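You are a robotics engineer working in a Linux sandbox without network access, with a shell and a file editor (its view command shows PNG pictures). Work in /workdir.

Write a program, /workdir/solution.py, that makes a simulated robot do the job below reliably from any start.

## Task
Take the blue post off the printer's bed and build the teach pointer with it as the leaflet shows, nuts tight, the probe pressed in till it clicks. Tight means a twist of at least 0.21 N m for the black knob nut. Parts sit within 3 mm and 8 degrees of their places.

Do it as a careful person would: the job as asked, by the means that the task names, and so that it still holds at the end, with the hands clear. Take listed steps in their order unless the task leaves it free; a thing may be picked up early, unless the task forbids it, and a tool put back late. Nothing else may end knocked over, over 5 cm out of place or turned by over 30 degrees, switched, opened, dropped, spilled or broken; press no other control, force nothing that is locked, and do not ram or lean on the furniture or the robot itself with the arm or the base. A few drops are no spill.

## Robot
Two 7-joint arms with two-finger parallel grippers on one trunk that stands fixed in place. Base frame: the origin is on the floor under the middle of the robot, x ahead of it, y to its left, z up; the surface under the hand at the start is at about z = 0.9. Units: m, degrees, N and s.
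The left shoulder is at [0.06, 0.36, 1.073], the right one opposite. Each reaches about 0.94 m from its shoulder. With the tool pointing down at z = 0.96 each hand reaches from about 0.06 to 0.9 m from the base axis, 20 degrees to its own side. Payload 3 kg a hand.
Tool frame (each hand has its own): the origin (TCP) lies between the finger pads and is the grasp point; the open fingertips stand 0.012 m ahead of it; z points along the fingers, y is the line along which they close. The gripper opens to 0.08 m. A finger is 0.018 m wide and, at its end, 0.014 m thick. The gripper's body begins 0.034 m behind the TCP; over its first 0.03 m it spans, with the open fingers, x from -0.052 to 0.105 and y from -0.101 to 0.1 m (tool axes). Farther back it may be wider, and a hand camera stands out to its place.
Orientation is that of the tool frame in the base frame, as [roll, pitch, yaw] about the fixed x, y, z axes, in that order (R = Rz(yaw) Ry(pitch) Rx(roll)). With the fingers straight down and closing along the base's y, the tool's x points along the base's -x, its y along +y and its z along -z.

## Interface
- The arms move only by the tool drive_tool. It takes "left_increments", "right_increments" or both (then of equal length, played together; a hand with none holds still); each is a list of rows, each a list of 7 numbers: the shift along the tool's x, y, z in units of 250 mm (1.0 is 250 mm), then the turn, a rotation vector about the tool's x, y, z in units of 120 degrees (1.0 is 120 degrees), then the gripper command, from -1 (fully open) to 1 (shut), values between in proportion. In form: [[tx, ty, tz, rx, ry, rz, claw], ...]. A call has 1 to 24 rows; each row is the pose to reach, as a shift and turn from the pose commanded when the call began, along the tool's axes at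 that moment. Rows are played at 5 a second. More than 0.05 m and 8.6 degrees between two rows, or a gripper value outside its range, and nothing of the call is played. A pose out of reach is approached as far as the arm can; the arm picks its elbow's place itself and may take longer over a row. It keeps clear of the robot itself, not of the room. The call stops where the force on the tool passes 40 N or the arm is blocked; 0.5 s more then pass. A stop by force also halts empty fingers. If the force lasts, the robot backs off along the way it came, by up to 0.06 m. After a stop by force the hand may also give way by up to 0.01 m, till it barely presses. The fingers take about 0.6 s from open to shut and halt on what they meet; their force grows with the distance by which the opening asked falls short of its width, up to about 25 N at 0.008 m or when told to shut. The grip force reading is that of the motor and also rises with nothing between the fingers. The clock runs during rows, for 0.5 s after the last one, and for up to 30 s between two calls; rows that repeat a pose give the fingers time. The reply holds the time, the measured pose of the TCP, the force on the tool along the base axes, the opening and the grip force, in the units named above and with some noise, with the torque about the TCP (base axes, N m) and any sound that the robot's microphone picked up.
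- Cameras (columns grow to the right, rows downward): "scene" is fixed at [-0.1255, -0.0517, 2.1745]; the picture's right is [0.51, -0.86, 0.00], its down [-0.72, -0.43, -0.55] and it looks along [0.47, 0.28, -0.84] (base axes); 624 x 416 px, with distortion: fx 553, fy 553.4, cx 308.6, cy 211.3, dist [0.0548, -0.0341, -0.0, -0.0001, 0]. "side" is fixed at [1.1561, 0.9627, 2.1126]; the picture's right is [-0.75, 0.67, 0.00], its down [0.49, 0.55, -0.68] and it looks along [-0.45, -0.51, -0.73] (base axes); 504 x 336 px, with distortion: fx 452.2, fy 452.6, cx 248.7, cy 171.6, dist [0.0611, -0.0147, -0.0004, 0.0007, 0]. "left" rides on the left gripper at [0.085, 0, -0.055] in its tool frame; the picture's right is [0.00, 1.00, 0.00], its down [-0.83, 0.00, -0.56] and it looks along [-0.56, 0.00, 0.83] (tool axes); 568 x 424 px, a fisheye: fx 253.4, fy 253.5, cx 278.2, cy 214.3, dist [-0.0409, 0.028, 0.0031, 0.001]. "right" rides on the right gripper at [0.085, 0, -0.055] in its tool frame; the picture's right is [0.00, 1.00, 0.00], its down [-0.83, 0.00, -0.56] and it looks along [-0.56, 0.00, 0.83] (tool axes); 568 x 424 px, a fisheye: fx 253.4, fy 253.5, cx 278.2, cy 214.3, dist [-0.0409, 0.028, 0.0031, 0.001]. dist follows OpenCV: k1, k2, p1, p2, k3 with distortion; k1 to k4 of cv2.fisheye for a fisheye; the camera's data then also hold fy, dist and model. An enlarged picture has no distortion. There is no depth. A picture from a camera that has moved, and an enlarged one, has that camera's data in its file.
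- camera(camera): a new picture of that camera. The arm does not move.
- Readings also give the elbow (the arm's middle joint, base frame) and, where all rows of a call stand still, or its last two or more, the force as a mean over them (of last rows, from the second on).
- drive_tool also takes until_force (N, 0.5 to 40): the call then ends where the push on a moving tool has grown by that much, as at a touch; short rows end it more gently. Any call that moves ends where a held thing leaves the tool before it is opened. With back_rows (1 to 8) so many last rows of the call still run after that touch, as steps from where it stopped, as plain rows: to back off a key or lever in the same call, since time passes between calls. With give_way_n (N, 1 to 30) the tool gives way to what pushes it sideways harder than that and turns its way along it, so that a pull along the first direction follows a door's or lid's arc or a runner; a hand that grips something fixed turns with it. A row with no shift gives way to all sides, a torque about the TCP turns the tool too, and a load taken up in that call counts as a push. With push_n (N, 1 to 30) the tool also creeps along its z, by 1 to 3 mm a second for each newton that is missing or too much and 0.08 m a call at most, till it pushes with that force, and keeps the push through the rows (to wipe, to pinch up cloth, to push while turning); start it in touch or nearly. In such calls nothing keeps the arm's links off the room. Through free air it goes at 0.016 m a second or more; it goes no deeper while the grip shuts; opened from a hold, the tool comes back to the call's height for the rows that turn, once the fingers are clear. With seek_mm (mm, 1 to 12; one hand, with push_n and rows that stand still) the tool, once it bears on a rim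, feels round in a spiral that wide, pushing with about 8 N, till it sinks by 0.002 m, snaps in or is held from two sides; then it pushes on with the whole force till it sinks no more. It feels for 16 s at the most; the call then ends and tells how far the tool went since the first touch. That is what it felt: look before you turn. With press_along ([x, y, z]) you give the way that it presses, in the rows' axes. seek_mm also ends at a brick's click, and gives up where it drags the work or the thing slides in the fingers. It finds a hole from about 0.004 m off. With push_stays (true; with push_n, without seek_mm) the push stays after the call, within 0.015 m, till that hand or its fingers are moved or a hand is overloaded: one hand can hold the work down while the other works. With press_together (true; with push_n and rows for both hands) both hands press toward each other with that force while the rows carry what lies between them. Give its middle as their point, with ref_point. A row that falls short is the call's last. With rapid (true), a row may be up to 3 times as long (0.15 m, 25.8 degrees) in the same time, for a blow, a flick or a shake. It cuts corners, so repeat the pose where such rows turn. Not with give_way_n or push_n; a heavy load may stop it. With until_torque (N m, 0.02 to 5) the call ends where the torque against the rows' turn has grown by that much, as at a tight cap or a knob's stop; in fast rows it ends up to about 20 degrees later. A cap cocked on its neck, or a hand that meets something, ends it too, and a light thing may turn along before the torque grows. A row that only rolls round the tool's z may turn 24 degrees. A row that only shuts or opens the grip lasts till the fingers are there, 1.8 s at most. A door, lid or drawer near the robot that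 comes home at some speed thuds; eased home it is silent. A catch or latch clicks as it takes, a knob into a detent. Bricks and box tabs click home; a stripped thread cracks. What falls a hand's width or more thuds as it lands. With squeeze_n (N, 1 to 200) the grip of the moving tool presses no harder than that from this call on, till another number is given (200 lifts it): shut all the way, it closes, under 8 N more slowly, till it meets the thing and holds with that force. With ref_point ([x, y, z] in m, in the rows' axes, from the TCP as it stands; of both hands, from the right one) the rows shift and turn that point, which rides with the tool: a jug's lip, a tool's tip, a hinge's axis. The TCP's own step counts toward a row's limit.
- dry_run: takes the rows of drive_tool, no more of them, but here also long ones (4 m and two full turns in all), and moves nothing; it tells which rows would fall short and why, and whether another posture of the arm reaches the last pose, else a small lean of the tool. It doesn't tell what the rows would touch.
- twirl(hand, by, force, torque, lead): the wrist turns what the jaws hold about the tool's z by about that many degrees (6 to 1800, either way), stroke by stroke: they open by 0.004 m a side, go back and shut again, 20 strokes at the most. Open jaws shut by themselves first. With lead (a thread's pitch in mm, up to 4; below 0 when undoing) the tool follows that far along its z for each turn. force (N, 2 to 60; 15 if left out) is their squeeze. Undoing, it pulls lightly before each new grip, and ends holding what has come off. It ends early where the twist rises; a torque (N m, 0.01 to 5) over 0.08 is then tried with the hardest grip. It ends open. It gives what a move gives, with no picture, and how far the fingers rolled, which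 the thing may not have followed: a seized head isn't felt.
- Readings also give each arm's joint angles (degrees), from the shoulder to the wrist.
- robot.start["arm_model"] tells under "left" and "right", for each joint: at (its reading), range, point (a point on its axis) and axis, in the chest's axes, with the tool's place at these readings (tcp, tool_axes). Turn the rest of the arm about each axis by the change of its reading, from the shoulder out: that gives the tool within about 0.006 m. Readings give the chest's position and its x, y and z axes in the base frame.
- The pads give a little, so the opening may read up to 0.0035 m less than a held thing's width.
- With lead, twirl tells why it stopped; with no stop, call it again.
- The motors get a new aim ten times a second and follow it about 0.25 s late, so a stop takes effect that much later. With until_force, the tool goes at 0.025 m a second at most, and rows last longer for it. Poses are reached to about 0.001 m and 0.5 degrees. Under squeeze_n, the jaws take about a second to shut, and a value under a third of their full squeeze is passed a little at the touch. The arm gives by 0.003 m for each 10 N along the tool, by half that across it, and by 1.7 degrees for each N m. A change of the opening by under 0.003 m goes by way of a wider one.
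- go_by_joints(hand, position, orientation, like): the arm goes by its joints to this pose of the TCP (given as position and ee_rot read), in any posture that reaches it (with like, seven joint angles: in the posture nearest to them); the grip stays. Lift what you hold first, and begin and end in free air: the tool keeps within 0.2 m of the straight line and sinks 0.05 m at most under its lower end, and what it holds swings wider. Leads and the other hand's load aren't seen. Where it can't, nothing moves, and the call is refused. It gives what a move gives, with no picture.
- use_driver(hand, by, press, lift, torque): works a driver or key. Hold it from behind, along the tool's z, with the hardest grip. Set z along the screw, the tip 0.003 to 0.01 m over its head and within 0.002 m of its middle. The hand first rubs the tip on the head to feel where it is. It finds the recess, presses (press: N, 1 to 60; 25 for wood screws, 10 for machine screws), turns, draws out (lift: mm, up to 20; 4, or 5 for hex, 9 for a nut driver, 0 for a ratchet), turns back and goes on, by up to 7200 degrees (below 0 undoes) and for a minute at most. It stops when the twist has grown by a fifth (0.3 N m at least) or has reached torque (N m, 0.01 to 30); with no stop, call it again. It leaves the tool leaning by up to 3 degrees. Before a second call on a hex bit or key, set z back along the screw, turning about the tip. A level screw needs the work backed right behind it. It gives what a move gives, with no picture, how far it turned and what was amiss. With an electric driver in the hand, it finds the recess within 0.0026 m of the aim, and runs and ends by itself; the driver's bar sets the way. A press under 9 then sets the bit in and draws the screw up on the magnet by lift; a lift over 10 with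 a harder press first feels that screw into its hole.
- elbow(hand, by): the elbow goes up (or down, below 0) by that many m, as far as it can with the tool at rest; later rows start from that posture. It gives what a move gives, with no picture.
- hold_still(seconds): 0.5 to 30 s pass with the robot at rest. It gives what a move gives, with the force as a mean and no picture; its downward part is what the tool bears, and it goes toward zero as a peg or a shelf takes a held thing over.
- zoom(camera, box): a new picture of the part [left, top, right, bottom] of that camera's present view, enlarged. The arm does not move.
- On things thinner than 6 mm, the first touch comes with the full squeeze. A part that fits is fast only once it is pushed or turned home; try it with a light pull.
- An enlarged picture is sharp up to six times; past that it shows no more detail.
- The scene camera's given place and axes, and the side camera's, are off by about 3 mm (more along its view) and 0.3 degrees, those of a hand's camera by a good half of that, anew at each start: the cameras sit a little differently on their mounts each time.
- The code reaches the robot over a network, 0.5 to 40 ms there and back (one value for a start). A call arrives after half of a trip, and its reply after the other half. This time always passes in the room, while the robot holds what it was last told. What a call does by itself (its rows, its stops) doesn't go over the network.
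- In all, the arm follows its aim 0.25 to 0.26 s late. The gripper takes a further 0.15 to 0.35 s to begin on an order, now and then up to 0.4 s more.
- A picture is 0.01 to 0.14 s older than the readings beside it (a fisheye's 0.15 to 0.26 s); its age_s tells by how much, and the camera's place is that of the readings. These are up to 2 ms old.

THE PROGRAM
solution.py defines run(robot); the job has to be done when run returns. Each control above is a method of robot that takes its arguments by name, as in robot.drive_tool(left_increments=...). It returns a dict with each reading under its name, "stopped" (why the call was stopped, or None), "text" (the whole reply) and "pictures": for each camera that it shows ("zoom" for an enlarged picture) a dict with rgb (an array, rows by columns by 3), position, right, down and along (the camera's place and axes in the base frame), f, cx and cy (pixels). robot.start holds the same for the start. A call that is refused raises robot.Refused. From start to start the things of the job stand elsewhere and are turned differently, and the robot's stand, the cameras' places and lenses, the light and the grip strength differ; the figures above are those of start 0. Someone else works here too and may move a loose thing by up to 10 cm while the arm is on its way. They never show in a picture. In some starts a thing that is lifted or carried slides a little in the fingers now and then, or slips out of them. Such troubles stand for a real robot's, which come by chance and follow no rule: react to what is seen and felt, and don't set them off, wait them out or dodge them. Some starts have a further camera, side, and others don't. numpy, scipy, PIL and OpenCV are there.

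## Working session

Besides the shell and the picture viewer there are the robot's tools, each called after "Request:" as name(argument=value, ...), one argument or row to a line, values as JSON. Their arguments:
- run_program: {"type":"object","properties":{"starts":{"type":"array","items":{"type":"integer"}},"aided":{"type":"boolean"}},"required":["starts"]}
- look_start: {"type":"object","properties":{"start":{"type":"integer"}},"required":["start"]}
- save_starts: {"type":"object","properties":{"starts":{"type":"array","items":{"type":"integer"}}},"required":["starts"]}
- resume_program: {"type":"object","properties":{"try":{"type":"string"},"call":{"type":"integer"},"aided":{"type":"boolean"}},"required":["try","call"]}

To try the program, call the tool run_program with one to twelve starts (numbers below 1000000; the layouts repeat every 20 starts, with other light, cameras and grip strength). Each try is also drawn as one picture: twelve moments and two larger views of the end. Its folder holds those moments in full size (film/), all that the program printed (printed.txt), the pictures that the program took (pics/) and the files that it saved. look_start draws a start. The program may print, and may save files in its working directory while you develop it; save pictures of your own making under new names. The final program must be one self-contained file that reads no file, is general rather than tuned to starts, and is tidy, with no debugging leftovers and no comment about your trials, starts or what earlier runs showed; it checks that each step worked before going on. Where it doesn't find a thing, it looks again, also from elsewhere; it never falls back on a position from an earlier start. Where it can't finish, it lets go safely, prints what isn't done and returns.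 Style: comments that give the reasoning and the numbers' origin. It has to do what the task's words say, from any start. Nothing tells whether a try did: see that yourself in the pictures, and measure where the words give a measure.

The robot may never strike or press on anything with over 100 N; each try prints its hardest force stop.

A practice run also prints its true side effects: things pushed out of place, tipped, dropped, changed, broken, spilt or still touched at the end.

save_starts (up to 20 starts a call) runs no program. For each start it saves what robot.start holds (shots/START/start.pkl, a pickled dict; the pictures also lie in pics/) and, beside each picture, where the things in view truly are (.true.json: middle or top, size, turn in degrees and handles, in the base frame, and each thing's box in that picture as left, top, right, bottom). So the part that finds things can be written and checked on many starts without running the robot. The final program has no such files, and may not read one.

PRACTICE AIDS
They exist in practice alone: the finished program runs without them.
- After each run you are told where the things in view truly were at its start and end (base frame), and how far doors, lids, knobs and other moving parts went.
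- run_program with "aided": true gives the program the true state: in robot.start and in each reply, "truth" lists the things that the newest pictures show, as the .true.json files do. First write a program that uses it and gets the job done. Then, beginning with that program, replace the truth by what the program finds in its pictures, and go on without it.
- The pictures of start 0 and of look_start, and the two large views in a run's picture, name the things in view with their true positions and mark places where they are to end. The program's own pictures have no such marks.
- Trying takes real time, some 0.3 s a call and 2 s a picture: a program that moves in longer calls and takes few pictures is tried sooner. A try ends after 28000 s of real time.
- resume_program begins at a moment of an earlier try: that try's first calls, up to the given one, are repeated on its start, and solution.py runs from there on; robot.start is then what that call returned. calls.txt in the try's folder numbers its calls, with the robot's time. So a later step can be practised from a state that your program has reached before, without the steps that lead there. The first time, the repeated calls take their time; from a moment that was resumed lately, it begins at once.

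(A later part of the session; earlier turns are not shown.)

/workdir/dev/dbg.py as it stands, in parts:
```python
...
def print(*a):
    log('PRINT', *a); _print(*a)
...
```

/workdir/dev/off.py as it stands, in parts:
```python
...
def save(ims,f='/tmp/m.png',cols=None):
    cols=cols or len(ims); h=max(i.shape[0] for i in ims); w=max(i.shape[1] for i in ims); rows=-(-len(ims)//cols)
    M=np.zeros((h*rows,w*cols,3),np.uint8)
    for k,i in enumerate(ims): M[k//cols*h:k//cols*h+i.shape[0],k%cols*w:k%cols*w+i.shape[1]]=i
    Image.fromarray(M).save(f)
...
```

View /workdir/runs/055_start167/film/05_245s.png

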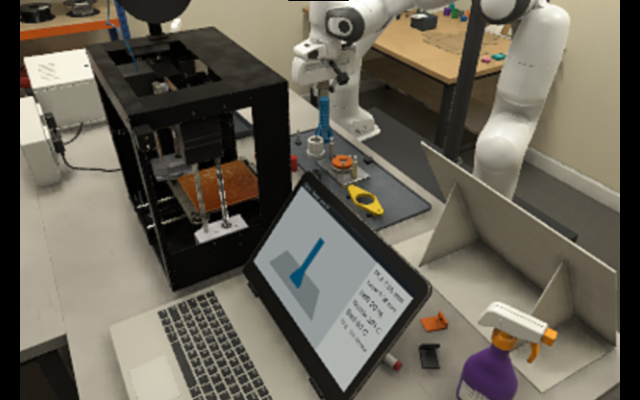

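```bash
cd /workdir && python - <<'E'
from PIL import Image
fs=['154','166','173','180','184','189','195','201']
ims=[Image.open(f'runs/055_start167/pics/{f}_zoom.png').convert('RGB') for f in fs]
print([i.size for i in ims])
W=400
out=Image.new('RGB',(W*4,W*2))
for k,i in enumerate(ims):
    i.thumbnail((W,W)); out.paste(i,((k%4)*W,(k//4)*W))
out.save('/tmp/m167.png')
E
cat src/80_job*
```

```text
[(568, 568), (568, 568), (568, 568), (568, 568), (568, 568), (568, 568), (568, 568), (568, 568)]


# ---------------------------------------------------------------- the job

TOUCH = 4.0                         # N: well over the force reading's noise of 0.5
PITCH = 1 * MM                      # of the M6 studs
TIGHT = 0.21                        # N m, from the task
SURELY_TIGHT = TIGHT + 0.04         # a torque reading is off by 0.03 N m, the mean of three by 0.02
LIGHT, FIRM, FULL = 4, 24, 200      # squeezes (N); the pads slip on a knob at some 0.012 N m for each newton
MOST_STEPS = 70                     # a job without mishaps takes about 22
MOST_MISHAPS = 8                    # with one part
# The yoke's eyes find the studs from 1 mm off, so further tries are 1.5 mm apart; the first allows for a slide.
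YOKE_TRIES = np.vstack([(0, 0), ring(1.5, 6), (0, 0)]) * MM


def moved_with(change, stops):
    return [(change * tool, opening) for tool, opening in stops]


def height_of_load(arm):
    return arm.pose(arm.held.p)[2]


class Builder:
    def __init__(self, robot):
        self.crew = Crew(robot)
        self.bench = self.crew.bench
        self.finder, self.planner = Finder(self.crew), Planner(self.bench, self.crew.arms)

    def require_room(self, arm, part, stops):
        if np.isinf(Space(self.bench, arm, part).crowding(stops, ROOM_TO_GRIP / 3)):
            raise Trouble(f'there is no room for the hand at the {part.name}')

    def close_in(self, arm, tool):
        """From the hover pose to the grip pose, with open fingers. A touch at the very end is the floor's."""
        arm.move(tool.backed(APPROACH))
        if arm.feel(tool.backed(8 * MM), 1.5 * TOUCH) or arm.feel(tool, TOUCH, 2 * MM):
            if np.linalg.norm(arm.pose.p - tool.p) > 3 * MM:
                arm.move(tool.backed(APPROACH))
                raise Trouble('the fingers met something on the way in')
            arm.move(arm.pose.backed(MM))

    def let_go(self, arm):
        """Open the fingers and draw them back."""
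        if arm.load:
            arm.load.pose, arm.load = arm.pose * arm.held, None
        here = arm.pose
        arm.set_opening(min(arm.width + FINGER_PLAY, WIDEST), squeeze_n=FULL)
        arm.feel(here.backed(APPROACH), 3 * TOUCH, 5 * MM)

    # ------------------------------------------------------------ taking and putting down

    def pick(self, part, way):
        arm, before = way.arm, part.pose
        self.crew.travel(way)
        self.finder.check_from_hover(part, arm)
        stops = moved_with(part.pose * before.inv(), way.stops)
        self.require_room(arm, part, stops)
        (tool, arm.width), (lifted, _) = stops[2:]
        part.doubtful = True
        self.close_in(arm, tool)
        arm.set_opening(0)
        # The pads give, so the opening reads up to 3.5 mm less than the part's width.
        if not -6 * MM < arm.opening - arm.width < 3 * MM:
            log('width', arm.opening, arm.width)
            self.let_go(arm)
            raise Trouble(f'the fingers did not close on the {part.name}')
        arm.load, arm.held, part.pose = part, arm.pose.inv() * part.pose, None
        if arm.feel(lifted, 3.5 * TOUCH):
            self.let_go(arm)
            raise Trouble(f'the {part.name} is caught')
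        self.finder.check_in_hand(arm)
        if (arm.pose * arm.held).p[2] - before.p[2] < 4 * MM and part.solid is not YOKE:
            self.let_go(arm)
            raise Trouble(f'the {part.name} did not come up with the fingers')

    def line_up(self, arm, way, held, place_of, also=np.zeros((0, 3))):
        """Look at the load and bring it over its place, till a look calls for no more than a small move.

        The way was planned for the load held like that. place_of(view, planned) gives its exact place.
        Gives the way's stops as they now are.
        """
        planned = way.stops[1][0] * held
        for _ in range(4):
            view = self.finder.check_in_hand(arm, also)
            place = place_of(view, planned)
            regrip = held * arm.held.inv()
            stops = [(tool * regrip, opening) for tool, opening in moved_with(place * planned.inv(), way.stops)]
            self.require_room(arm, arm.load, stops)
            change = arm.aim.step_to(stops[0][0])
            arm.feel(stops[0][0], 2 * TOUCH)
            if np.linalg.norm(change[:3]) < 4 * MM and np.linalg.norm(change[3:]) < np.radians(4):
                return stops
        raise Trouble(f'the {arm.load.name} keeps moving in the fingers')

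    def set_down(self, arm, way):
        part = arm.load
        tool = self.line_up(arm, way, arm.held, lambda view, planned: planned)[1][0]
        touched = arm.feel(tool.raised(-4 * MM), TOUCH, 2 * MM)
        part.doubtful = not touched or abs(arm.pose.p[2] - tool.p[2]) > 3 * MM or (tool * arm.held).tilt > 10
        log('set down', touched, (arm.pose.p - tool.p) / MM)
        self.let_go(arm)
        part.pose = self.finder.settled(part, part.pose)

    def put(self, arm, goals):
        """Put the load at the first of the goals that it can be brought to as it is held."""
        part = arm.load
        space = Space(self.bench, arm)
        for goal in goals:
            way = self.planner.place_way(space, part, goal, arm.held, arm.width, (0,) if goal.is_seat else part.spins)
            if way:
                log('put', part.name, goal.is_seat, way)
                self.crew.travel(way)
                return self.insert(arm, way) if goal.is_seat else self.set_down(arm, way)
        raise Trouble(f'there is no place for the {part.name} as it is held')

    def free_hands(self):
        """Put down whatever is held: on a free spot if that works, else straight down from where it is."""
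        for arm in self.crew.arms:
            for _ in range(3):
                if arm.load:
                    self.attempt(self.put, arm, self.planner.rest_goals(arm.load, 180))
            if arm.load:
                self.attempt(arm.feel, arm.aim.raised(TABLE - arm.aim.p[2]), TOUCH, 3 * MM)
                self.let_go(arm)

    def move_on(self, part, goals):
        """Take the part and bring it to the first of the goals that some grip allows. Gives whether one did."""
        goals = iter(goals)
        for goal in goals:
            way = self.planner.choose_pick(part, goal)
            if way:
                log('pick', part.name, goal.is_seat, way)
                self.pick(part, way)
                self.put(way.arm, itertools.chain([goal], goals))
                return True
        return False

    def put_aside(self, part):
        return self.move_on(part, self.planner.rest_goals(part, part.pose.tilt))

    def push(self, part):
        way, part.doubtful = self.planner.push_way(part), True
        if not way:
            raise Trouble(f'the {part.name} cannot be gripped where it is')
        log('push', part.name, way)
        arm, (start, _), (end, _) = way.arm, *way.stops[1:3]
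        self.crew.travel(way)
        self.close_in(arm, start)
        blocked = arm.feel(end, 0.75 * TOUCH, 3 * MM)       # less than would make the stand walk
        shift = arm.pose.p - start.p
        log('pushed', blocked, shift / MM, arm.force)
        part.pose = part.pose.shifted(shift - 8 * MM * unit(shift))
        arm.feel(arm.aim.shifted(-3 * MM * unit(shift)).backed(APPROACH), 3 * TOUCH, 5 * MM)
        if blocked:
            raise Trouble(f'the {part.name} is caught')

    # ------------------------------------------------------------ putting parts together

    def exact_seat(self, part, view, planned):
        """The seat as the picture shows it: over the part that guides it there, turned like that if it matters."""
        bench, others = self.bench, [(part.solid, view.tool * view.arm.held)]
        if part.base:
            share, base = fit([view], part.base.solid, part.base.pose, spread(0.7, 0.7, 0, 0, 0, 1), 2 * MM,
                              bench.things(part.base) + others)
            base = base if share > FAIR else part.base.pose
        else:
            share, base = fit([view], STAND, bench.stand, spread(2, 2, 0, 0, 0, 1), 3 * MM, bench.things()[3:] + others)
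            base = base if share > FAIR else bench.stand
            bench.move_stand(base)
        seat = min(bench.seats(part), key=lambda seat: np.linalg.norm(seat.p - planned.p))
        mouth = base([0, 0, part.base.solid.box[1, 2]]) if part.base else seat.p
        twist = wrap(base.yaw - planned.yaw, part.period) if part.period > 15 else 0
        log('seat', share, base)
        return upright([*mouth[:2], planned.p[2]], planned.yaw + twist)

    def insert(self, arm, way):
        part, held = arm.load, arm.held
        planned = way.stops[1][0] * held
        around = planned.p + lattice([-1, 1], [-1, 1], [-1, 0]) * 25 * MM + part.entry * UP * (part.solid is not YOKE)
        for _ in range(4):
            stops = self.line_up(arm, way, held, functools.partial(self.exact_seat, part), around)
            gap = (self.lower_yoke if part.solid is YOKE else self.lower)(arm, planned.p[2])
            done = gap < part.guided
            if done and part.solid is NUT:
                done = self.start_nut(arm, stops)
            if done and part.solid is PROBE:
                done = self.press_probe(arm, planned.p[2])
            if done:
                self.let_go(arm)
                arm.settle()
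                if not self.finder.shows_seated(part, [arm.zoom(part.pose(part.solid.corners))]):
                    self.finder.check_assembly()
                return
            rise = max(gap, part.entry * (part.solid is not YOKE)) + HOVER
            arm.feel(arm.aim.raised(rise - height_of_load(arm) + planned.p[2]), 4 * TOUCH)
            way = way._replace(stops=[(way.stops[1][0].raised(rise), arm.width), *way.stops[1:]])
        raise Trouble(f'the {part.name} does not go on')

    def sink(self, arm, level):
        """Straight down till the load touches, which it does at the level if it finds its way in."""
        part = arm.load
        beyond = 0 if part.solid is COLLAR else 3 * MM
        pace = (1.2 if part.stiff else 2) * MM
        arm.feel(arm.aim.raised(level + part.stiff - beyond - height_of_load(arm)), TOUCH, pace)
        log('lowered', part.name, (height_of_load(arm) - level) / MM, arm.force)

    def lower(self, arm, level):
        """Down to the level, feeling for the way in where the load stops on a rim. Gives how high it stays.

        Once on its guide a part needs no more help, and feeling round would only drag the stand.
        """
        part = arm.load
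        self.sink(arm, level)
        for _ in range(2):
            if height_of_load(arm) - level > part.guided:
                self.finder.check_in_hand(arm)          # it may only have slid in the fingers
            if height_of_load(arm) - level > part.guided:
                arm.press(1.5 * TOUCH, 2, seek_mm=4)
                log('sought', part.name, (height_of_load(arm) - level) / MM, arm.force, arm.reply['stopped'])
        return height_of_load(arm) - level

    def lower_yoke(self, arm, level):
        """The same for the yoke. It is held by one end, and feeling round would lever it out of the fingers.

        So it is pressed only lightly, for the studs' chamfers to guide it, and else tried a little to each side.
        """
        yoke, over = arm.load, arm.pose * arm.held
        for offset in YOKE_TRIES:
            self.sink(arm, level)
            if height_of_load(arm) - level > SEATED:
                arm.press(0.75 * TOUCH, 12, give_way_n=1)
                log('eased', (height_of_load(arm) - level) / MM, arm.force, arm.reply['stopped'])
                self.finder.check_in_hand(arm)
            now = arm.pose * arm.held
            gap = now(np.array([(0, -STUD_Y, 0), (0, STUD_Y, 0)]) * MM)[:, 2].max() - level     # of the higher eye
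            log('eye', gap / MM)
            if gap < yoke.guided:
                break
            clear = level + (STUD_TOP - PILLAR_TOP + 3) * MM
            for place, yaw in ((now.p[:2], now.yaw), (over.p[:2] + offset, over.yaw)):
                arm.feel(upright([*place, clear], yaw) * arm.held.inv(), 2 * TOUCH, 2 * MM)
        return gap

    def press_probe(self, arm, level):
        """Through the catch in the cap's bore. Gives whether that clicked, or else the probe is seen to be home."""
        # The catch gives at about 12 N, and the probe slides in the fingers at about 20 N.
        for _ in range(3):
            arm.feel(arm.aim.raised(level - 6 * MM - height_of_load(arm)), max(17 - abs(arm.force[2]), 3), 0.8 * MM)
            log('press', (height_of_load(arm) - level) / MM, arm.force, arm.reply['stopped'])
            heard = str(arm.reply.get('heard'))
            arm.feel(arm.pose, 5 * TOUCH)               # takes the push off
            if 'snap' in heard or 'click' in heard:
                return True
            self.finder.check_in_hand(arm)
        return height_of_load(arm) - level < SEATED

    # ------------------------------------------------------------ the nuts

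    def screw(self, arm, centre, degrees, press=0.0, **options):
        """Turn clockwise about the stud, going down with its thread and by press. Gives why it stopped, if it did."""
        poses = [turned_about(centre, -a, arm.aim).raised(-press - PITCH * a / 360) for a in spaced(0, degrees, 8)[1:]]
        return arm.play(poses, **options)

    def start_nut(self, arm, stops):
        """Turn the nut from the stud's tip on to the thread. Gives whether it then holds against a light pull."""
        press = 1.2 * MM                # 4 N, as the arm gives by 0.3 mm a newton
        stroke = angle_between(stops[1][0].R[:, 1], stops[2][0].R[:, 1])
        self.screw(arm, (arm.pose * arm.held).p, stroke, press, until_torque=0.15)
        log('nut turned', arm.force, arm.reply['stopped'])
        arm.play([arm.aim.raised(press)])
        before = arm.pose
        held_back = arm.feel(arm.aim.raised(4 * MM), 3.5, MM)
        log('pull', held_back, (arm.pose.p - before.p) / MM, arm.force)
        return held_back and arm.pose.p[2] - before.p[2] < 1.5 * MM

    def turn_home(self, arm, centre, stroke):
        """One stroke, in small steps from where the twist begins to rise. Gives the highest twist over three steps."""
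        start, twists, step = arm.aim, [0, 0, 0], 3
        self.screw(arm, centre, stroke, until_torque=TIGHT / 2)
        for _ in range(int((stroke - angle_between(arm.aim.R[:, 1], start.R[:, 1])) / step)):
            self.screw(arm, centre, step)
            twists.append(arm.reading('torque')[2] + np.cross(arm.pose.p - centre, arm.force)[2])
            if np.mean(twists[-3:]) > SURELY_TIGHT:
                break
        log('home', np.array(twists[3:]), arm.force, arm.reading('grasp_force'))
        return np.convolve(twists, np.ones(3) / 3, 'valid').max()

    def turn_lightly(self, arm, centre, stroke):
        """One stroke of a nut that runs freely. Gives a shift of the centre toward where the stud is felt to be.

        Turning about a point beside the stud would carry the nut round that point, and the stud holds it back with
        some 2.5 N for each mm. The shift goes half the way, since the arm's own errors are in that force, too.
        """
        stopped = self.screw(arm, centre, stroke, until_torque=TIGHT)
        log('stroke False', arm.reply['stopped'], arm.reading('torque'), arm.force, arm.opening / MM, arm.reading('grasp_force'))
        off = np.linalg.solve(np.eye(2) - turn('z', -stroke)[:2, :2], arm.force[:2] / 2.5 * MM)
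        return np.r_[off / 2, 0] * (not stopped)

    def run_down(self, arm, nut, seat, tool, stroke):
        """Stroke after stroke, from the tool pose on. Gives the highest twist.

        The stand is loose and walks at a side push of 4 N, as a firm grip gives that is 1 mm off the stud. So the
        nut is run down with a light grip and only then gripped firmly; but not with all that a strong gripper
        has, which would turn the stand along.
        """
        def astray():
            return abs(arm.opening - arm.width) > 4 * MM or np.hypot(*arm.force[:2]) > 2.5 * TOUCH

        light, twists = int((nut.pose.p[2] - seat.p[2]) / PITCH * 360 / stroke) + 2, [0]
        for squeeze in [LIGHT * nut.tries] * light + [FIRM] * int(700 / stroke):
            arm.set_opening(0, squeeze_n=squeeze)
            if astray():
                break
            shift = -min(PITCH * stroke / 360, nut.pose.p[2] - seat.p[2]) * UP
            if squeeze == FIRM:
                twists.append(self.turn_home(arm, nut.pose.p, stroke))
            else:
                shift += self.turn_lightly(arm, nut.pose.p, stroke)
            # Three strokes with slipping pads have given all that the fingers can give. And with the nut no longer
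            # well between them, they would strike it on their way back.
            if twists[-1] > SURELY_TIGHT or sum(twist > 0.7 * TIGHT for twist in twists) == 3 or astray():
                break
            nut.pose, tool = nut.pose.shifted(shift), tool.shifted(shift)
            arm.set_opening(arm.width + FINGER_PLAY, squeeze_n=FULL)
            arm.play(line(arm.aim, tool, 20 * MM, 18) + [tool], rapid=True)
        self.let_go(arm)
        return max(twists)

    def tighten(self, nut):
        """The post keeps the hand from turning round, so the nut is turned in strokes."""
        seat = self.bench.seat_of(nut)
        way = self.planner.stroke_way(nut, seat)
        if not way:
            raise Trouble('there is no room to turn the nut')
        log('strokes', way)
        arm, (tool, opening), (turned, _) = way.arm, *way.stops[1:3]
        arm.width = opening - FINGER_PLAY
        self.crew.travel(way)
        self.finder.check_from_hover(nut, arm, ON_STUD)
        tool = tool.shifted(nut.pose.p - seat.p)
        self.close_in(arm, tool)
        nut.tries += 1
        nut.twist = self.run_down(arm, nut, seat, tool, angle_between(tool.R[:, 1], turned.R[:, 1]))
        print(f'A nut is tightened to {nut.twist:.2f} N m.')
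        if nut.twist < TIGHT and nut.tries < 3:
            nut.doubtful = True
            raise Trouble('the nut has not got tight')

    # ------------------------------------------------------------ the steps

    def attempt(self, step, *arguments):
        """Run a step. Gives whether it went without trouble; if not, the next try will go about it another way."""
        try:
            step(*arguments)
            return True
        except Trouble as trouble:
            print('Trouble:', trouble)
            if self.crew.working:
                self.crew.working.arm.mishaps.append(self.crew.working.stops[0][0])
            return False

    def persist(self, step, *arguments, tries):
        for _ in range(tries):
            if self.attempt(step, *arguments):
                return
            self.free_hands()
        raise Trouble(f'no success in {tries} tries')

    def look_round(self):
        """Find the bench, set the cameras right, and find the parts on the tray."""
        bench, finder, post = self.bench, self.finder, self.bench.parts[1]
        finder.find_bench()
        for arm in self.crew.arms:
            self.persist(finder.calibrate, arm, tries=3)
        views = finder.survey()
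        finder.measure_tray(views)
        finder.take_stock(views, post)
        for part in bench.parts:
            if part.doubtful and part is not post:
                self.attempt(finder.locate, part)

    def take_off_bed(self, post):
        if post.doubtful and not self.finder.find_post_on_bed(post):
            self.finder.locate(post)
        on_bed = self.bench.bed.inv()(post.pose.p)[0] > PRINTER_FRONT * MM
        if on_bed and not self.put_aside(post):
            post.doubtful = True
            raise Trouble('the blue post cannot be gripped on the bed')

    def make_room(self, part):
        """For a part that cannot be gripped: take away another that is in the way, or else push it clear."""
        if not any(self.put_aside(other) for other in self.planner.in_the_way(part)):
            self.push(part)

    def advance(self, part):
        """One step with the part that is due: to its seat if it can go there as it lies, else to a better place."""
        if part.doubtful or not part.pose:
            self.finder.locate(part)
        if not self.bench.seat_of(part):
            if not self.move_on(part, self.planner.goals(part)):
                self.make_room(part)
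            return
        if part.solid is NUT:
            self.tighten(part)
        self.bench.built.append(part)
        # Tightening drags the stand a little.
        if part.solid is NUT or not self.bench.due:
            self.finder.check_assembly()

    def recover(self, thoroughly):
        """After a mishap other things may have moved, too."""
        self.free_hands()
        if self.bench.built:
            self.attempt(self.finder.check_assembly)
        if thoroughly:
            self.attempt(lambda: self.finder.take_stock(self.finder.survey()))

    def assemble(self):
        bench, mishaps = self.bench, Counter()
        for _ in range(MOST_STEPS):
            part = bench.due
            if not part or mishaps[part] == MOST_MISHAPS:
                return
            if not self.attempt(self.advance, part):
                mishaps[part] += 1
                self.recover(mishaps[part] % 2 == 0)

    def build(self):
        self.look_round()
        self.persist(self.take_off_bed, self.bench.parts[1], tries=MOST_MISHAPS)
        self.assemble()


def run(robot):
    builder = Builder(robot)
    builder.attempt(builder.build)
    builder.free_hands()
    builder.attempt(builder.crew.park)
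    bench = builder.bench
    undone = [f'the {part.name} is not built in' for part in bench.parts if part not in bench.built]
    undone += [f'a {part.name} may not be tight' for part in bench.built if part.solid is NUT and part.twist < TIGHT]
    print('Not done: ' + '; '.join(undone) if undone else 'The teach pointer is built.')
```

View /tmp/m167.png

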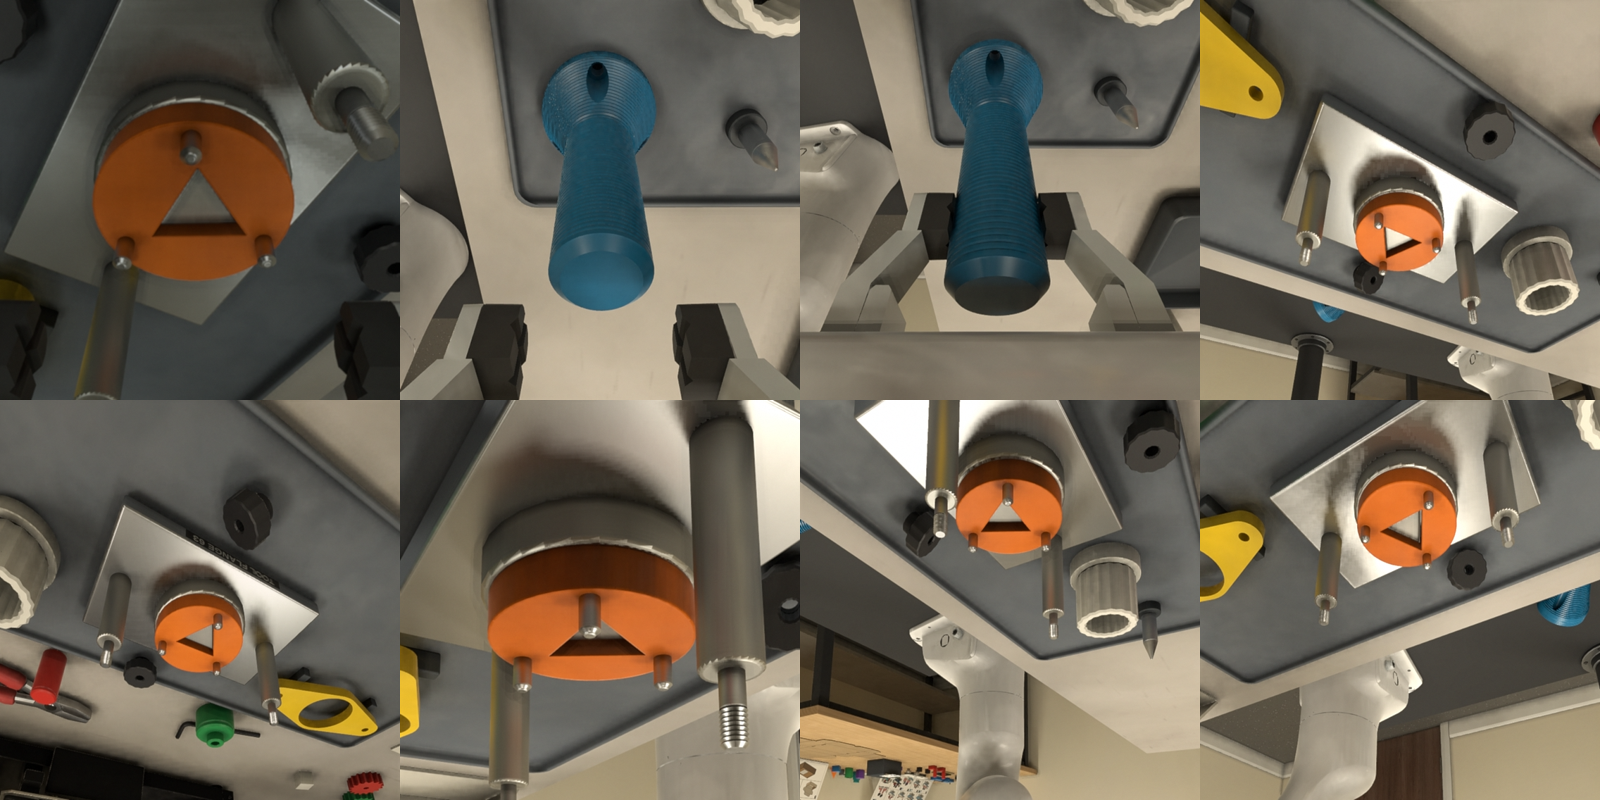

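```bash
cd /workdir && cat src/55_crew*; cat src/50_room*
```

```text
# ---------------------------------------------------------------- both arms together

class Crew:
    """Gets one arm at a time to where it is needed, while the other waits out of the way."""

    def __init__(self, robot):
        self.arms = [Arm(robot, 'left'), Arm(robot, 'right')]
        self.bench = Bench(self.arms)
        self.working = None         # the way that an arm is on or was on last; None when both are parked

    def waiting_place(self, arm):
        """Beside the work and higher than anything there."""
        return tool_pose((0.3, -0.56 * arm.chain.hand, TABLE + 0.43))

    def travel(self, way):
        """Go to the way's first stop."""
        arm = way.arm
        if self.working and self.working.arm is not arm:
            self.park()
        self.working = way
        out, postures, back_in = Space(self.bench, arm).route(way)
        if out[1:]:
            arm.move(*out[1:])
        arm.swing(postures, back_in[0])
        if back_in[1:]:
            arm.move(*back_in[1:])
        if not arm.load and abs(arm.opening - way.stops[0][1]) > 1.5 * MM:
            arm.set_opening(way.stops[0][1])

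    def park(self):
        if self.working:
            arm = self.working.arm
            place = self.waiting_place(arm)
            postures, reached = arm.chain.postures([place])
            posture = postures[np.where(reached, arm.chain.strain(postures), np.inf).argmin()]
            self.travel(Way(0, arm, [(place, arm.opening)], posture))
            self.working = None

    def easiest(self, options_of, least, arms=None):
        """The easiest way for one of the arms, rather the one at work. options_of(space) gives an arm's options."""
        best = None
        for arm in arms or self.arms:
            space, change = Space(self.bench, arm), float(not self.working or self.working.arm is not arm)
            options = [(cost + change, stops) for cost, stops in options_of(space)]
            best = space.easiest(options, least, best.cost if best else np.inf) or best
        return best


# ---------------------------------------------------------------- the parts, and ways to hold them

# tool: the tool's pose in the part's frame. The same grip can be had every so many degrees round the part.
Grip = namedtuple('Grip', 'cost tool width every', defaults=[15])

PAD = np.array([(-9, -40, -6), (9, 40, 12)]) * MM   # what lies between the pads
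FINGER_PLAY = 7 * MM                # the fingers come and go this much wider than the part
APPROACH = 45 * MM                  # from this far back the camera sees the part past the fingers
SEATED = 2.3 * MM                   # a load that stops no higher than this over its seat is on it
FAR = 25 * MM                       # more room than this is no better
LEANS = [0, *[side * lean for lean in (10, 20, 33, 45, 57, 68, 79, 90, 123, 135, 147, 160) for side in (1, -1)], 180]


def box_gap(points, boxes):
    """From the boxes to the nearest of the points (3 x n), counted along their axes, up to FAR."""
    low, high = boxes.astype(points.dtype).transpose(1, 0, 2)[..., None]
    points = points.compress(((points > low.min(0) - FAR) & (points < high.max(0) + FAR)).all(0), axis=1)
    return float(np.maximum(low - points, points - high).max(1).min(initial=FAR))


def grips_across(solid, width, band, heights, yaw=0, at=(0, 0), extra=0):
    """Grips across a round band (width, and from and to which height, in mm) of a solid, at any lean.

    The pads touch the band along a line. The longer it is, the better the part is kept from tipping.
    """
    touched = lattice([at[0]], [at[1]], np.arange(*band, 0.5) + 0.25) * MM
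    hand = np.concatenate([finger_boxes(width * MM + FINGER_PLAY), BULK])
    offsets = [(0, back) for back in (2.5, 5, 7.5, 10.8, 13)] + [(aside, back) for aside in (5, -5) for back in (4, 8)]
    grips = []
    for (rank, height), (aside, back), lean in itertools.product(enumerate(heights), offsets, LEANS):
        tool = tool_pose(np.r_[at, height] * MM, yaw, lean) * Pose(np.array([aside, 0, -back]) * MM)
        on_pad = tool.inv()(touched)
        length = 0.5 * ((on_pad > PAD[0]) & (on_pad < PAD[1])).all(1).sum()
        if length >= 6 and box_gap(tool.inv()(solid.skin).T, hand) > 3 * MM:
            grips.append(Grip(extra + 6 / length + 0.04 * back + 0.1 * abs(aside) + 0.15 * rank, tool, width * MM))
    return grips


class Part:
    """A part of the kit.

    seats: where it belongs in the stand's frame (mm). base: the part that guides it there (None: the stand).
    entry: how far it goes on to that (mm), stiff: how much of this takes a twist or a push.
    guided: no higher than this over its seat, the part is past the rim of what guides it.
    period: the turn after which it looks the same (15 stands for round). rests: the tilts at which it can lie still.
    colour: its hue in degrees, or for a grey one its range of brightness.
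    """

    def __init__(self, name, solid, colour, grips, seats, base, entry, stiff=0, period=15, rests=(0, 90, 180)):
        self.name, self.solid, self.colour, self.base = name, solid, colour, base
        self.grips = self.seat_grips = grips
        self.seats, self.entry, self.stiff = np.array(seats) * MM, entry * MM, stiff * MM
        self.guided = self.stiff + SEATED if stiff else self.entry - 3.5 * MM
        self.period, self.rests = period, rests
        self.pose, self.doubtful = None, True               # doubtful: to be looked at before anything else
        self.twist, self.tries = 0.0, 0                     # of a nut
        self.spins = [0] if solid is YOKE else range(0, period, 15)         # all others can be gripped all round

    def alike(self, pose, spins=(0,)):
        """The pose spun by each of the spins, and all poses in which the part looks the same as in those."""
        return [pose.spun(spin + again) for spin in spins for again in range(0, 360, self.period)]

    def coloured(self, hsv):
        """Which pixels could be the part's. The margins allow for a camera's colour cast."""
        hue, saturation, value = np.moveaxis(hsv, -1, 0)
        if isinstance(self.colour, tuple):
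            return (saturation < 0.3) & (value >= self.colour[0]) & (value <= self.colour[1])
        return (np.abs(wrap(hue - self.colour)) < 11) & (saturation > 0.35)

    def resting(self, at, yaw, tilt):
        """Its pose on the floor, with its middle over the point at."""
        return self.solid.standing(at, turn('z', yaw) @ turn('y', tilt))


def kit():
    """The parts in the leaflet's order."""
    def by_pins(pins, width, yaw, lean, cost):
        tips = tool_pose(np.r_[pins.mean(0), 12.8 + 9.7 * abs(np.sin(np.radians(lean)))] * MM, yaw, lean)
        return Grip(cost + 0.03 * abs(lean), tips.backed(12 * MM), width * MM, 120)

    # Where the tray's rim leaves no room beside the adapter, the fingertips take two of its pins instead.
    # One pin is enough to get it out of a corner.
    by_two_pins = [by_pins(PINS[1:], 48.5, PIN_BEARING + flip, lean, 1.5) for flip in (0, 180) for lean in (0, 10, -10)]
    adapter = Part('pin adapter', ADAPTER, 22, grips_across(ADAPTER, 60, (0, 11.5), (6, 9)) + by_two_pins,
                   [(0, 0, 26)], None, 6, period=360)
    adapter.grips = adapter.grips + [by_pins(PINS[:1], 5.6, yaw, lean, 4)
                                     for yaw in range(0, 360, 20) for lean in (0, 20, -20, 28, 35)]
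    post = Part('blue post', POST, 197, grips_across(POST, 32, (52, 134), (115, 96, 68)),
                [(0, 0, 38)], adapter, 9.5, period=120, rests=(0, 98))
    # The yoke goes down over the whole post, so for that it is held by one end, the hand leaning away.
    by_the_end = [Grip(cost, tool_pose(np.array([0, 66, 5]) * MM, -90, lean).backed(2 * MM), 27 * MM)
                  for cost, lean in ((1.8, 12), (2.0, 17), (2.6, 8))]
    # Where its waist is blocked, one finger goes into its eye and the other beyond its end.
    by_the_eye = [grip for yaw in (0, 180) for grip in grips_across(YOKE, 49, (0, 10), (5,), yaw, (0, 46.5), extra=2)]
    yoke = Part('yoke', YOKE, 48, grips_across(YOKE, 59, (0, 10), (5,), 90) + by_the_end + by_the_eye,
                [(0, 0, 68)], None, 108, period=180, rests=(0,))
    yoke.seat_grips, yoke.guided = by_the_end, (STUD_TOP - PILLAR_TOP - 4) * MM
    nut_grips = grips_across(NUT, 28, (8.3, 18.6), (13.5, 16.5))
    nuts = [Part('knob nut', NUT, (0, 0.47), nut_grips, [(0, -STUD_Y, 78), (0, STUD_Y, 78)], None, 6.8,
                 stiff=6, rests=(0, 50, 90, 180)) for _ in range(2)]
    collar = Part('collar', COLLAR, (0.25, 1), grips_across(COLLAR, 46.5, (12, 51), (32, 42, 48)),
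                  [(0, 0, 78)], post, 98, rests=(0, 96, 180))
    # Upside down, these two are to be had at the other end, too.
    for part, width, band in [(nut, 17, (0, 8.3)) for nut in nuts] + [(collar, 55, (0, 11.8))]:
        part.grips = part.grips + grips_across(part.solid, width, band, (band[1] / 2,), extra=1)
    cap = Part('cap', CAP, 132, grips_across(CAP, 41.5, (1, 22.5), (12, 17)), [(0, 0, 152)], post, 24)
    probe = Part('probe', PROBE, (0.1, 0.7), grips_across(PROBE, 13, (10.5, 35.6), (24, 30, 16)),
                 [(0, 0, 181)], cap, 10.3, stiff=6, rests=(0, 90))
    guard = Part('guard', GUARD, 4, grips_across(GUARD, 20, (0, 44.7), (24, 36, 12)), [(0, 0, 191)], probe, 42.5)
    return [adapter, post, yoke, *nuts, collar, cap, probe, guard]


# ---------------------------------------------------------------- the bench, and room to move over it

class Bench:
    """What is known of where things are. A part that is held, or lost, has no pose."""

    def __init__(self, arms):
        self.tray = self.stand = self.leaflet = self.bed = None
        self.arms, self.parts, self.built = arms, kit(), []
        # The arms' own columns, which get wider at the shoulder, stand close to the table's edge.
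        self.columns = np.vstack([arm.chain.points[0] + at_height(ring(0.09 if z < -0.07 else 0.13, 60), z)
                                  for arm in arms for z in spaced(-0.18, 0.08, 12 * MM)])

    @property
    def due(self):
        """The next part to be built in."""
        return next((part for part in self.parts if part not in self.built), None)

    def move_stand(self, pose):
        """All that sits on the stand goes along, a nut that is not yet tight too."""
        for part in [part for part in self.parts if part in self.built or self.seat_of(part)]:
            part.pose = pose * self.stand.inv() * part.pose
        self.stand = pose

    def things(self, *without):
        """The tray and what is on and round it, as (solid, pose)."""
        return [(TRAY, self.tray), (TRAY_FITTINGS, self.tray), (STAND, self.stand),
                *[(part.solid, part.pose) for part in self.parts if part.pose and part not in without]]

    def skin(self, *without):
        """All to keep off. While the part that is due is lost, it may well be on its seat."""
        things, due = self.things(*without), self.due
        if due and not due.pose and due not in (*without, *[arm.load for arm in self.arms]):
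            things += [(due.solid, seat) for seat in self.seats(due)]
        return np.vstack([self.columns, self.leaflet(LEAFLET_SKIN), self.bed(PRINTER_SKIN),
                          *[pose(solid.skin) for solid, pose in things]])

    def seats(self, part):
        """Where the part belongs. The two nuts are alike, so each may take the stud that the other has left free."""
        others = [other.pose.p for other in self.parts
                  if other.solid is part.solid and other is not part and other.pose]
        seats = [self.stand * Pose(seat) for seat in part.seats]
        return [seat for seat in seats if all(np.linalg.norm(seat.p - other) > 15 * MM for other in others)]

    def seat_of(self, part):
        """The seat that the part is on, if any. The task allows 3 mm and 8 degrees.

        A nut may still be high up. And beside its stud it would be 11 mm off, so at half that it is on it, and the
        stand has moved.
        """
        play, rise = (3 * MM, part.entry) if part.solid is NUT else (0, 0)
        for seat in self.seats(part) if part.pose else ():
            off = seat.inv() * part.pose
            aside, higher = max(np.hypot(*off.p[:2]) - play, 0), off.p[2] - np.clip(off.p[2], 0, rise)
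            turned = abs(wrap(off.yaw, part.period)) if part.period > 15 else 0
            if np.hypot(aside, higher) < 2.6 * MM and max(off.tilt, turned) < 6:
                return seat
        return None

    def in_the_open(self, points, eye):
        """Which points are seen against the table, and not in or behind the printer or the leaflet's pictures."""
        blocks = [(self.bed, block) for block in PRINTER_BLOCKS] + [(self.leaflet, bounds(LEAFLET_SKIN))]
        behind = eye + (points - eye) * (eye[2] - TABLE) / (eye[2] - points[:, 2:])
        return (~np.any([np.less(*crossing(block, pose.inv()(points), pose.inv()(eye))) for pose, block in blocks], 0)
                & (self.tray.inv()(behind)[:, 0] > (TABLE_EDGE + 4) * MM))

    def can_rest(self, part, pose):
        """Whether the part could stay like that: over the table, sunk into nothing, lying on or against something."""
        points, others = pose(part.solid.skin), self.things(part)
        if ((points[:, 2] - self.floor(points)).min() < -5.5 * MM
                or self.tray.inv()(pose(part.solid.middle))[0] < TABLE_EDGE * MM
                or any(solid.contains(place.inv()(points)).mean() > 0.15 for solid, place in others)):
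            return False
        props = np.vstack([self.bed(PRINTER_SKIN), *[place(solid.skin) for solid, place in others]])
        return bool((points[:, 2] < self.clutter(points)).any()
                    or np.isfinite(cKDTree(points).query(props, distance_upper_bound=6 * MM)[0]).any())

    def on_tray(self, points):
        return (np.abs(self.tray.inv()(points)[..., :2]) < np.array(TRAY_INSIDE) * MM).all(-1)

    def floor(self, points):
        """The height of the tray's floor or the table under the points."""
        return TABLE + TRAY_FLOOR * MM * self.on_tray(points)

    def clutter(self, points):
        """The height up to which there may be things unknown: flat tools round the tray, cups farther to the side."""
        aside = np.abs(self.tray.inv()(points)[..., 1]) > 0.47
        return TABLE + np.where(self.on_tray(points), TRAY_FLOOR + 3, np.where(aside, 120, 24)) * MM


Way = namedtuple('Way', 'cost arm stops posture')   # stops: (tool pose, opening), joined by straight lines

# The least gaps, to things and to the floor: at a grip, for a look, and in a swing (over any small part).
ROOM_TO_GRIP = np.array([1.5, 0.8]) * MM
ROOM_TO_LOOK = np.array([20, 50]) * MM
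ROOM_TO_SWING = np.array([15, 58]) * MM
EXIT_STEP = 12 * MM


def corners_of(path):
    """The path's ends, and the points at which it turns."""
    return path[:1] + [b for a, b, c in zip(path, path[1:], path[2:]) if not np.allclose(b - a, c - b)] + path[1:][-1:]


class Space:
    """What one arm has to keep off, as a cloud of points."""

    CORNERS = lattice([0, 1], [0, 1], [0, 1]), np.arange(3)

    def __init__(self, bench, arm, *without):
        self.bench, self.arm = bench, arm
        points = bench.skin(*without)
        self.tree = cKDTree(points, balanced_tree=False)
        self.points = np.ascontiguousarray(points[points[:, 2].argsort()].T, np.float32)

    def gaps(self, tool, opening, load=None):
        """From the hand, and the points of its load, to the nearest thing and down to the floor."""
        R, p, gaps = tool.R.astype(np.float32), tool.p.astype(np.float32)[:, None], []
        if load is not None:
            load = tool(load)
            gaps.append([self.tree.query(load, distance_upper_bound=FAR)[0].min(),
                         (load[:, 2] - self.bench.floor(load)).min()])
        for boxes, floor, doubt in ((finger_boxes(opening), self.bench.floor, 0), (BULK, self.bench.clutter, 3 * MM)):
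            corners = tool(boxes[:, self.CORNERS[0], self.CORNERS[1]].reshape(-1, 3))
            first, last = self.points[2].searchsorted(np.float32(bounds(corners[:, 2]) + [-FAR, FAR]))
            gaps.append([box_gap(R.T @ (self.points[:, first:last] - p), boxes) - doubt,
                         (corners[:, 2] - floor(corners)).min()])
        return np.min(gaps, 0)

    def strain(self, postures, reached):
        """The cost of postures; endless for those that miss their pose or put the forearm into something."""
        middles = self.arm.chain.link_middles(postures)
        to_things = self.tree.query(middles, distance_upper_bound=0.12)[0]
        gaps = np.minimum(to_things, middles[..., 2] - self.bench.clutter(middles)).min(1) - LINK_RADIUS
        costs = self.arm.chain.strain(postures) + 10 * MM / np.maximum(gaps, MM)
        return np.where(reached & (gaps > 5 * MM), costs, np.inf)

    def crowding(self, stops, least):
        """A cost for how narrow the way through the stops is; endless where it has less room than least."""
        between = [(pose, opening) for (a, _), (b, opening) in zip(stops, stops[1:])
                   for pose in line(a, b, 15 * MM, 8)[:-1]]
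        narrowest = np.full(2, FAR)
        for pose, opening in stops + between:
            gaps = self.gaps(pose, opening)
            if (gaps < least).any():
                return np.inf
            narrowest = np.minimum(narrowest, gaps)
        return float((1 / narrowest - 1 / FAR) @ [4 * MM, 0.6 * MM])

    def easiest(self, options, least=ROOM_TO_GRIP, bound=np.inf):
        """Of the options (cost, stops), the Way that costs least with strain and crowding, if one is under bound."""
        arm, best = self.arm, None
        options = [(cost + arm.bad_luck(stops[0][0]), stops) for cost, stops in options if cost < bound]
        # The cheap tests come first: the room at the second stop, the narrowest, then the posture at the first.
        options = [(cost, self.crowding(stops[:2][-1:], least), stops) for cost, stops in options]
        options = [option for option in options if option[0] + option[1] < bound]
        if not options:
            return None
        postures, reached = arm.chain.postures([stops[0][0] for _, _, stops in options])
        strains = self.strain(postures, reached) + 0.05 * np.abs(postures - arm.joints).max(1)
        strains = strains.reshape(len(options), -1)
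        postures = postures.reshape(len(options), -1, 7)[range(len(options)), strains.argmin(1)]
        ranked = sorted(zip(options, strains.min(1), postures), key=lambda item: item[0][0] + item[0][1] + item[1])
        for (cost, crowding, stops), strain, posture in ranked:
            if cost + crowding + strain >= bound:
                break
            cost += self.crowding(stops, least)
            if cost + strain < bound:
                cost += max(strain, self.strain(*arm.chain.solve(posture, [tool for tool, _ in stops])).max())
                if cost < bound:
                    bound, best = cost, Way(cost, arm, stops, posture)
        return best

    def way_out(self, tool, posture, load):
        """To where the arm can be drawn in, by steps along the base's axes, mostly up: (poses, posture at the end)."""
        steps, prices = np.array([(0, 0, 1), (-1, 0, 0), (0, 1, 0), (0, -1, 0), (1, 0, 0)]), (-0.5, 0.3, 1, 1, 1.3)
        # Where the way begins in a narrow place, it only must not get narrower.
        least = np.minimum(self.gaps(tool, self.arm.opening, load) - MM, 5 * MM)
        queue, seen = [(0, (0, 0, 0), [], posture)], {(0, 0, 0)}
        while queue and len(seen) < 2000:
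            cost, cell, before, posture = heapq.heappop(queue)
            path = [*before, np.array(cell) * EXIT_STEP]
            if self.can_swing(posture, self.arm.chain.drawn_in(posture, 1), load):
                return [tool.shifted(shift) for shift in corners_of(path)], posture
            tools = [tool.shifted(path[-1] + step * EXIT_STEP) for step in steps]
            postures, reached = self.arm.chain.solve(posture, tools, 3)
            neighbours = zip(map(tuple, cell + steps), prices, tools, postures, self.strain(postures, reached))
            for cell, price, pose, posture, strain in neighbours:
                if cell not in seen and cell[2] * EXIT_STEP < 0.3:
                    seen.add(cell)
                    gaps = self.gaps(pose, self.arm.opening, load)
                    if (gaps >= least).all() and np.isfinite(strain):
                        heapq.heappush(queue, (cost + price + 6 * MM / max(gaps[0], MM), cell, path, posture))
        raise Trouble(f'the {self.arm.side} hand is hemmed in at {np.round(tool.p, 3)}')

    def exits(self, tool, posture, load):
        """Ways out that go on up, or back toward the robot, by different lengths; the shortest first."""
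        poses, posture = self.way_out(tool, posture, load)
        exits = [(0, poses, posture)]
        for direction in unit([(0, 0, 1), (-1, 0, 1), (-1, 0, 0)]):
            tools = [poses[-1].shifted(length * direction) for length in np.arange(1, 17) * 15 * MM]
            postures, reached = self.arm.chain.solve(posture, tools)
            for k, strain in enumerate(self.strain(postures, reached)):
                if np.isinf(strain) or (self.gaps(tools[k], self.arm.opening, load) < ROOM_TO_SWING / [2, 1]).any():
                    break
                exits += [(k, [*poses, tools[k]], postures[k])] * (k % 4 == 3)
        return [way[1:] for way in sorted(exits, key=lambda way: way[0])]

    def can_swing(self, first, last, load):
        """Whether the way by the joints between two postures is clear."""
        postures = np.linspace(first, last, int(np.abs(last - first).max() / np.radians(2)) + 2)
        _, _, p, R = self.arm.chain.forward(postures)
        likeliest_first = sorted(range(len(p)), key=lambda i: (i > 3, -(i & -i)))
        gaps = (self.gaps(Pose(p[i], R[i]), self.arm.opening, load) for i in likeliest_first)
        return all((gap >= ROOM_TO_SWING).all() for gap in gaps) and np.isfinite(self.strain(postures, True)).all()

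    def route(self, way):
        """To the way's first stop: the poses out of here, the postures to swing through, and the poses in there.

        Where no direct swing is clear, the arm is drawn in for it, more and more.
        """
        arm = self.arm
        load = arm.held(arm.load.solid.sparse_skin) if arm.load else None
        sides = self.exits(arm.aim, arm.joints, load), self.exits(way.stops[0][0], way.posture, load)
        for share in (0, 0.35, 0.7, 1):
            ends = [((poses, posture, arm.chain.drawn_in(posture, share)) for poses, posture in exits)
                    for exits in sides]
            ends = [itertools.islice((end for end in side if self.can_swing(*end[1:], load)), 8) for side in ends]
            for (out, _, first), (back_in, posture, last) in itertools.product(*ends):
                if self.can_swing(first, last, load):
                    return out, [first, last, posture], back_in[::-1]
        raise Trouble(f'the {arm.side} arm has no clear way to {np.round(way.stops[0][0].p, 3)}')
```

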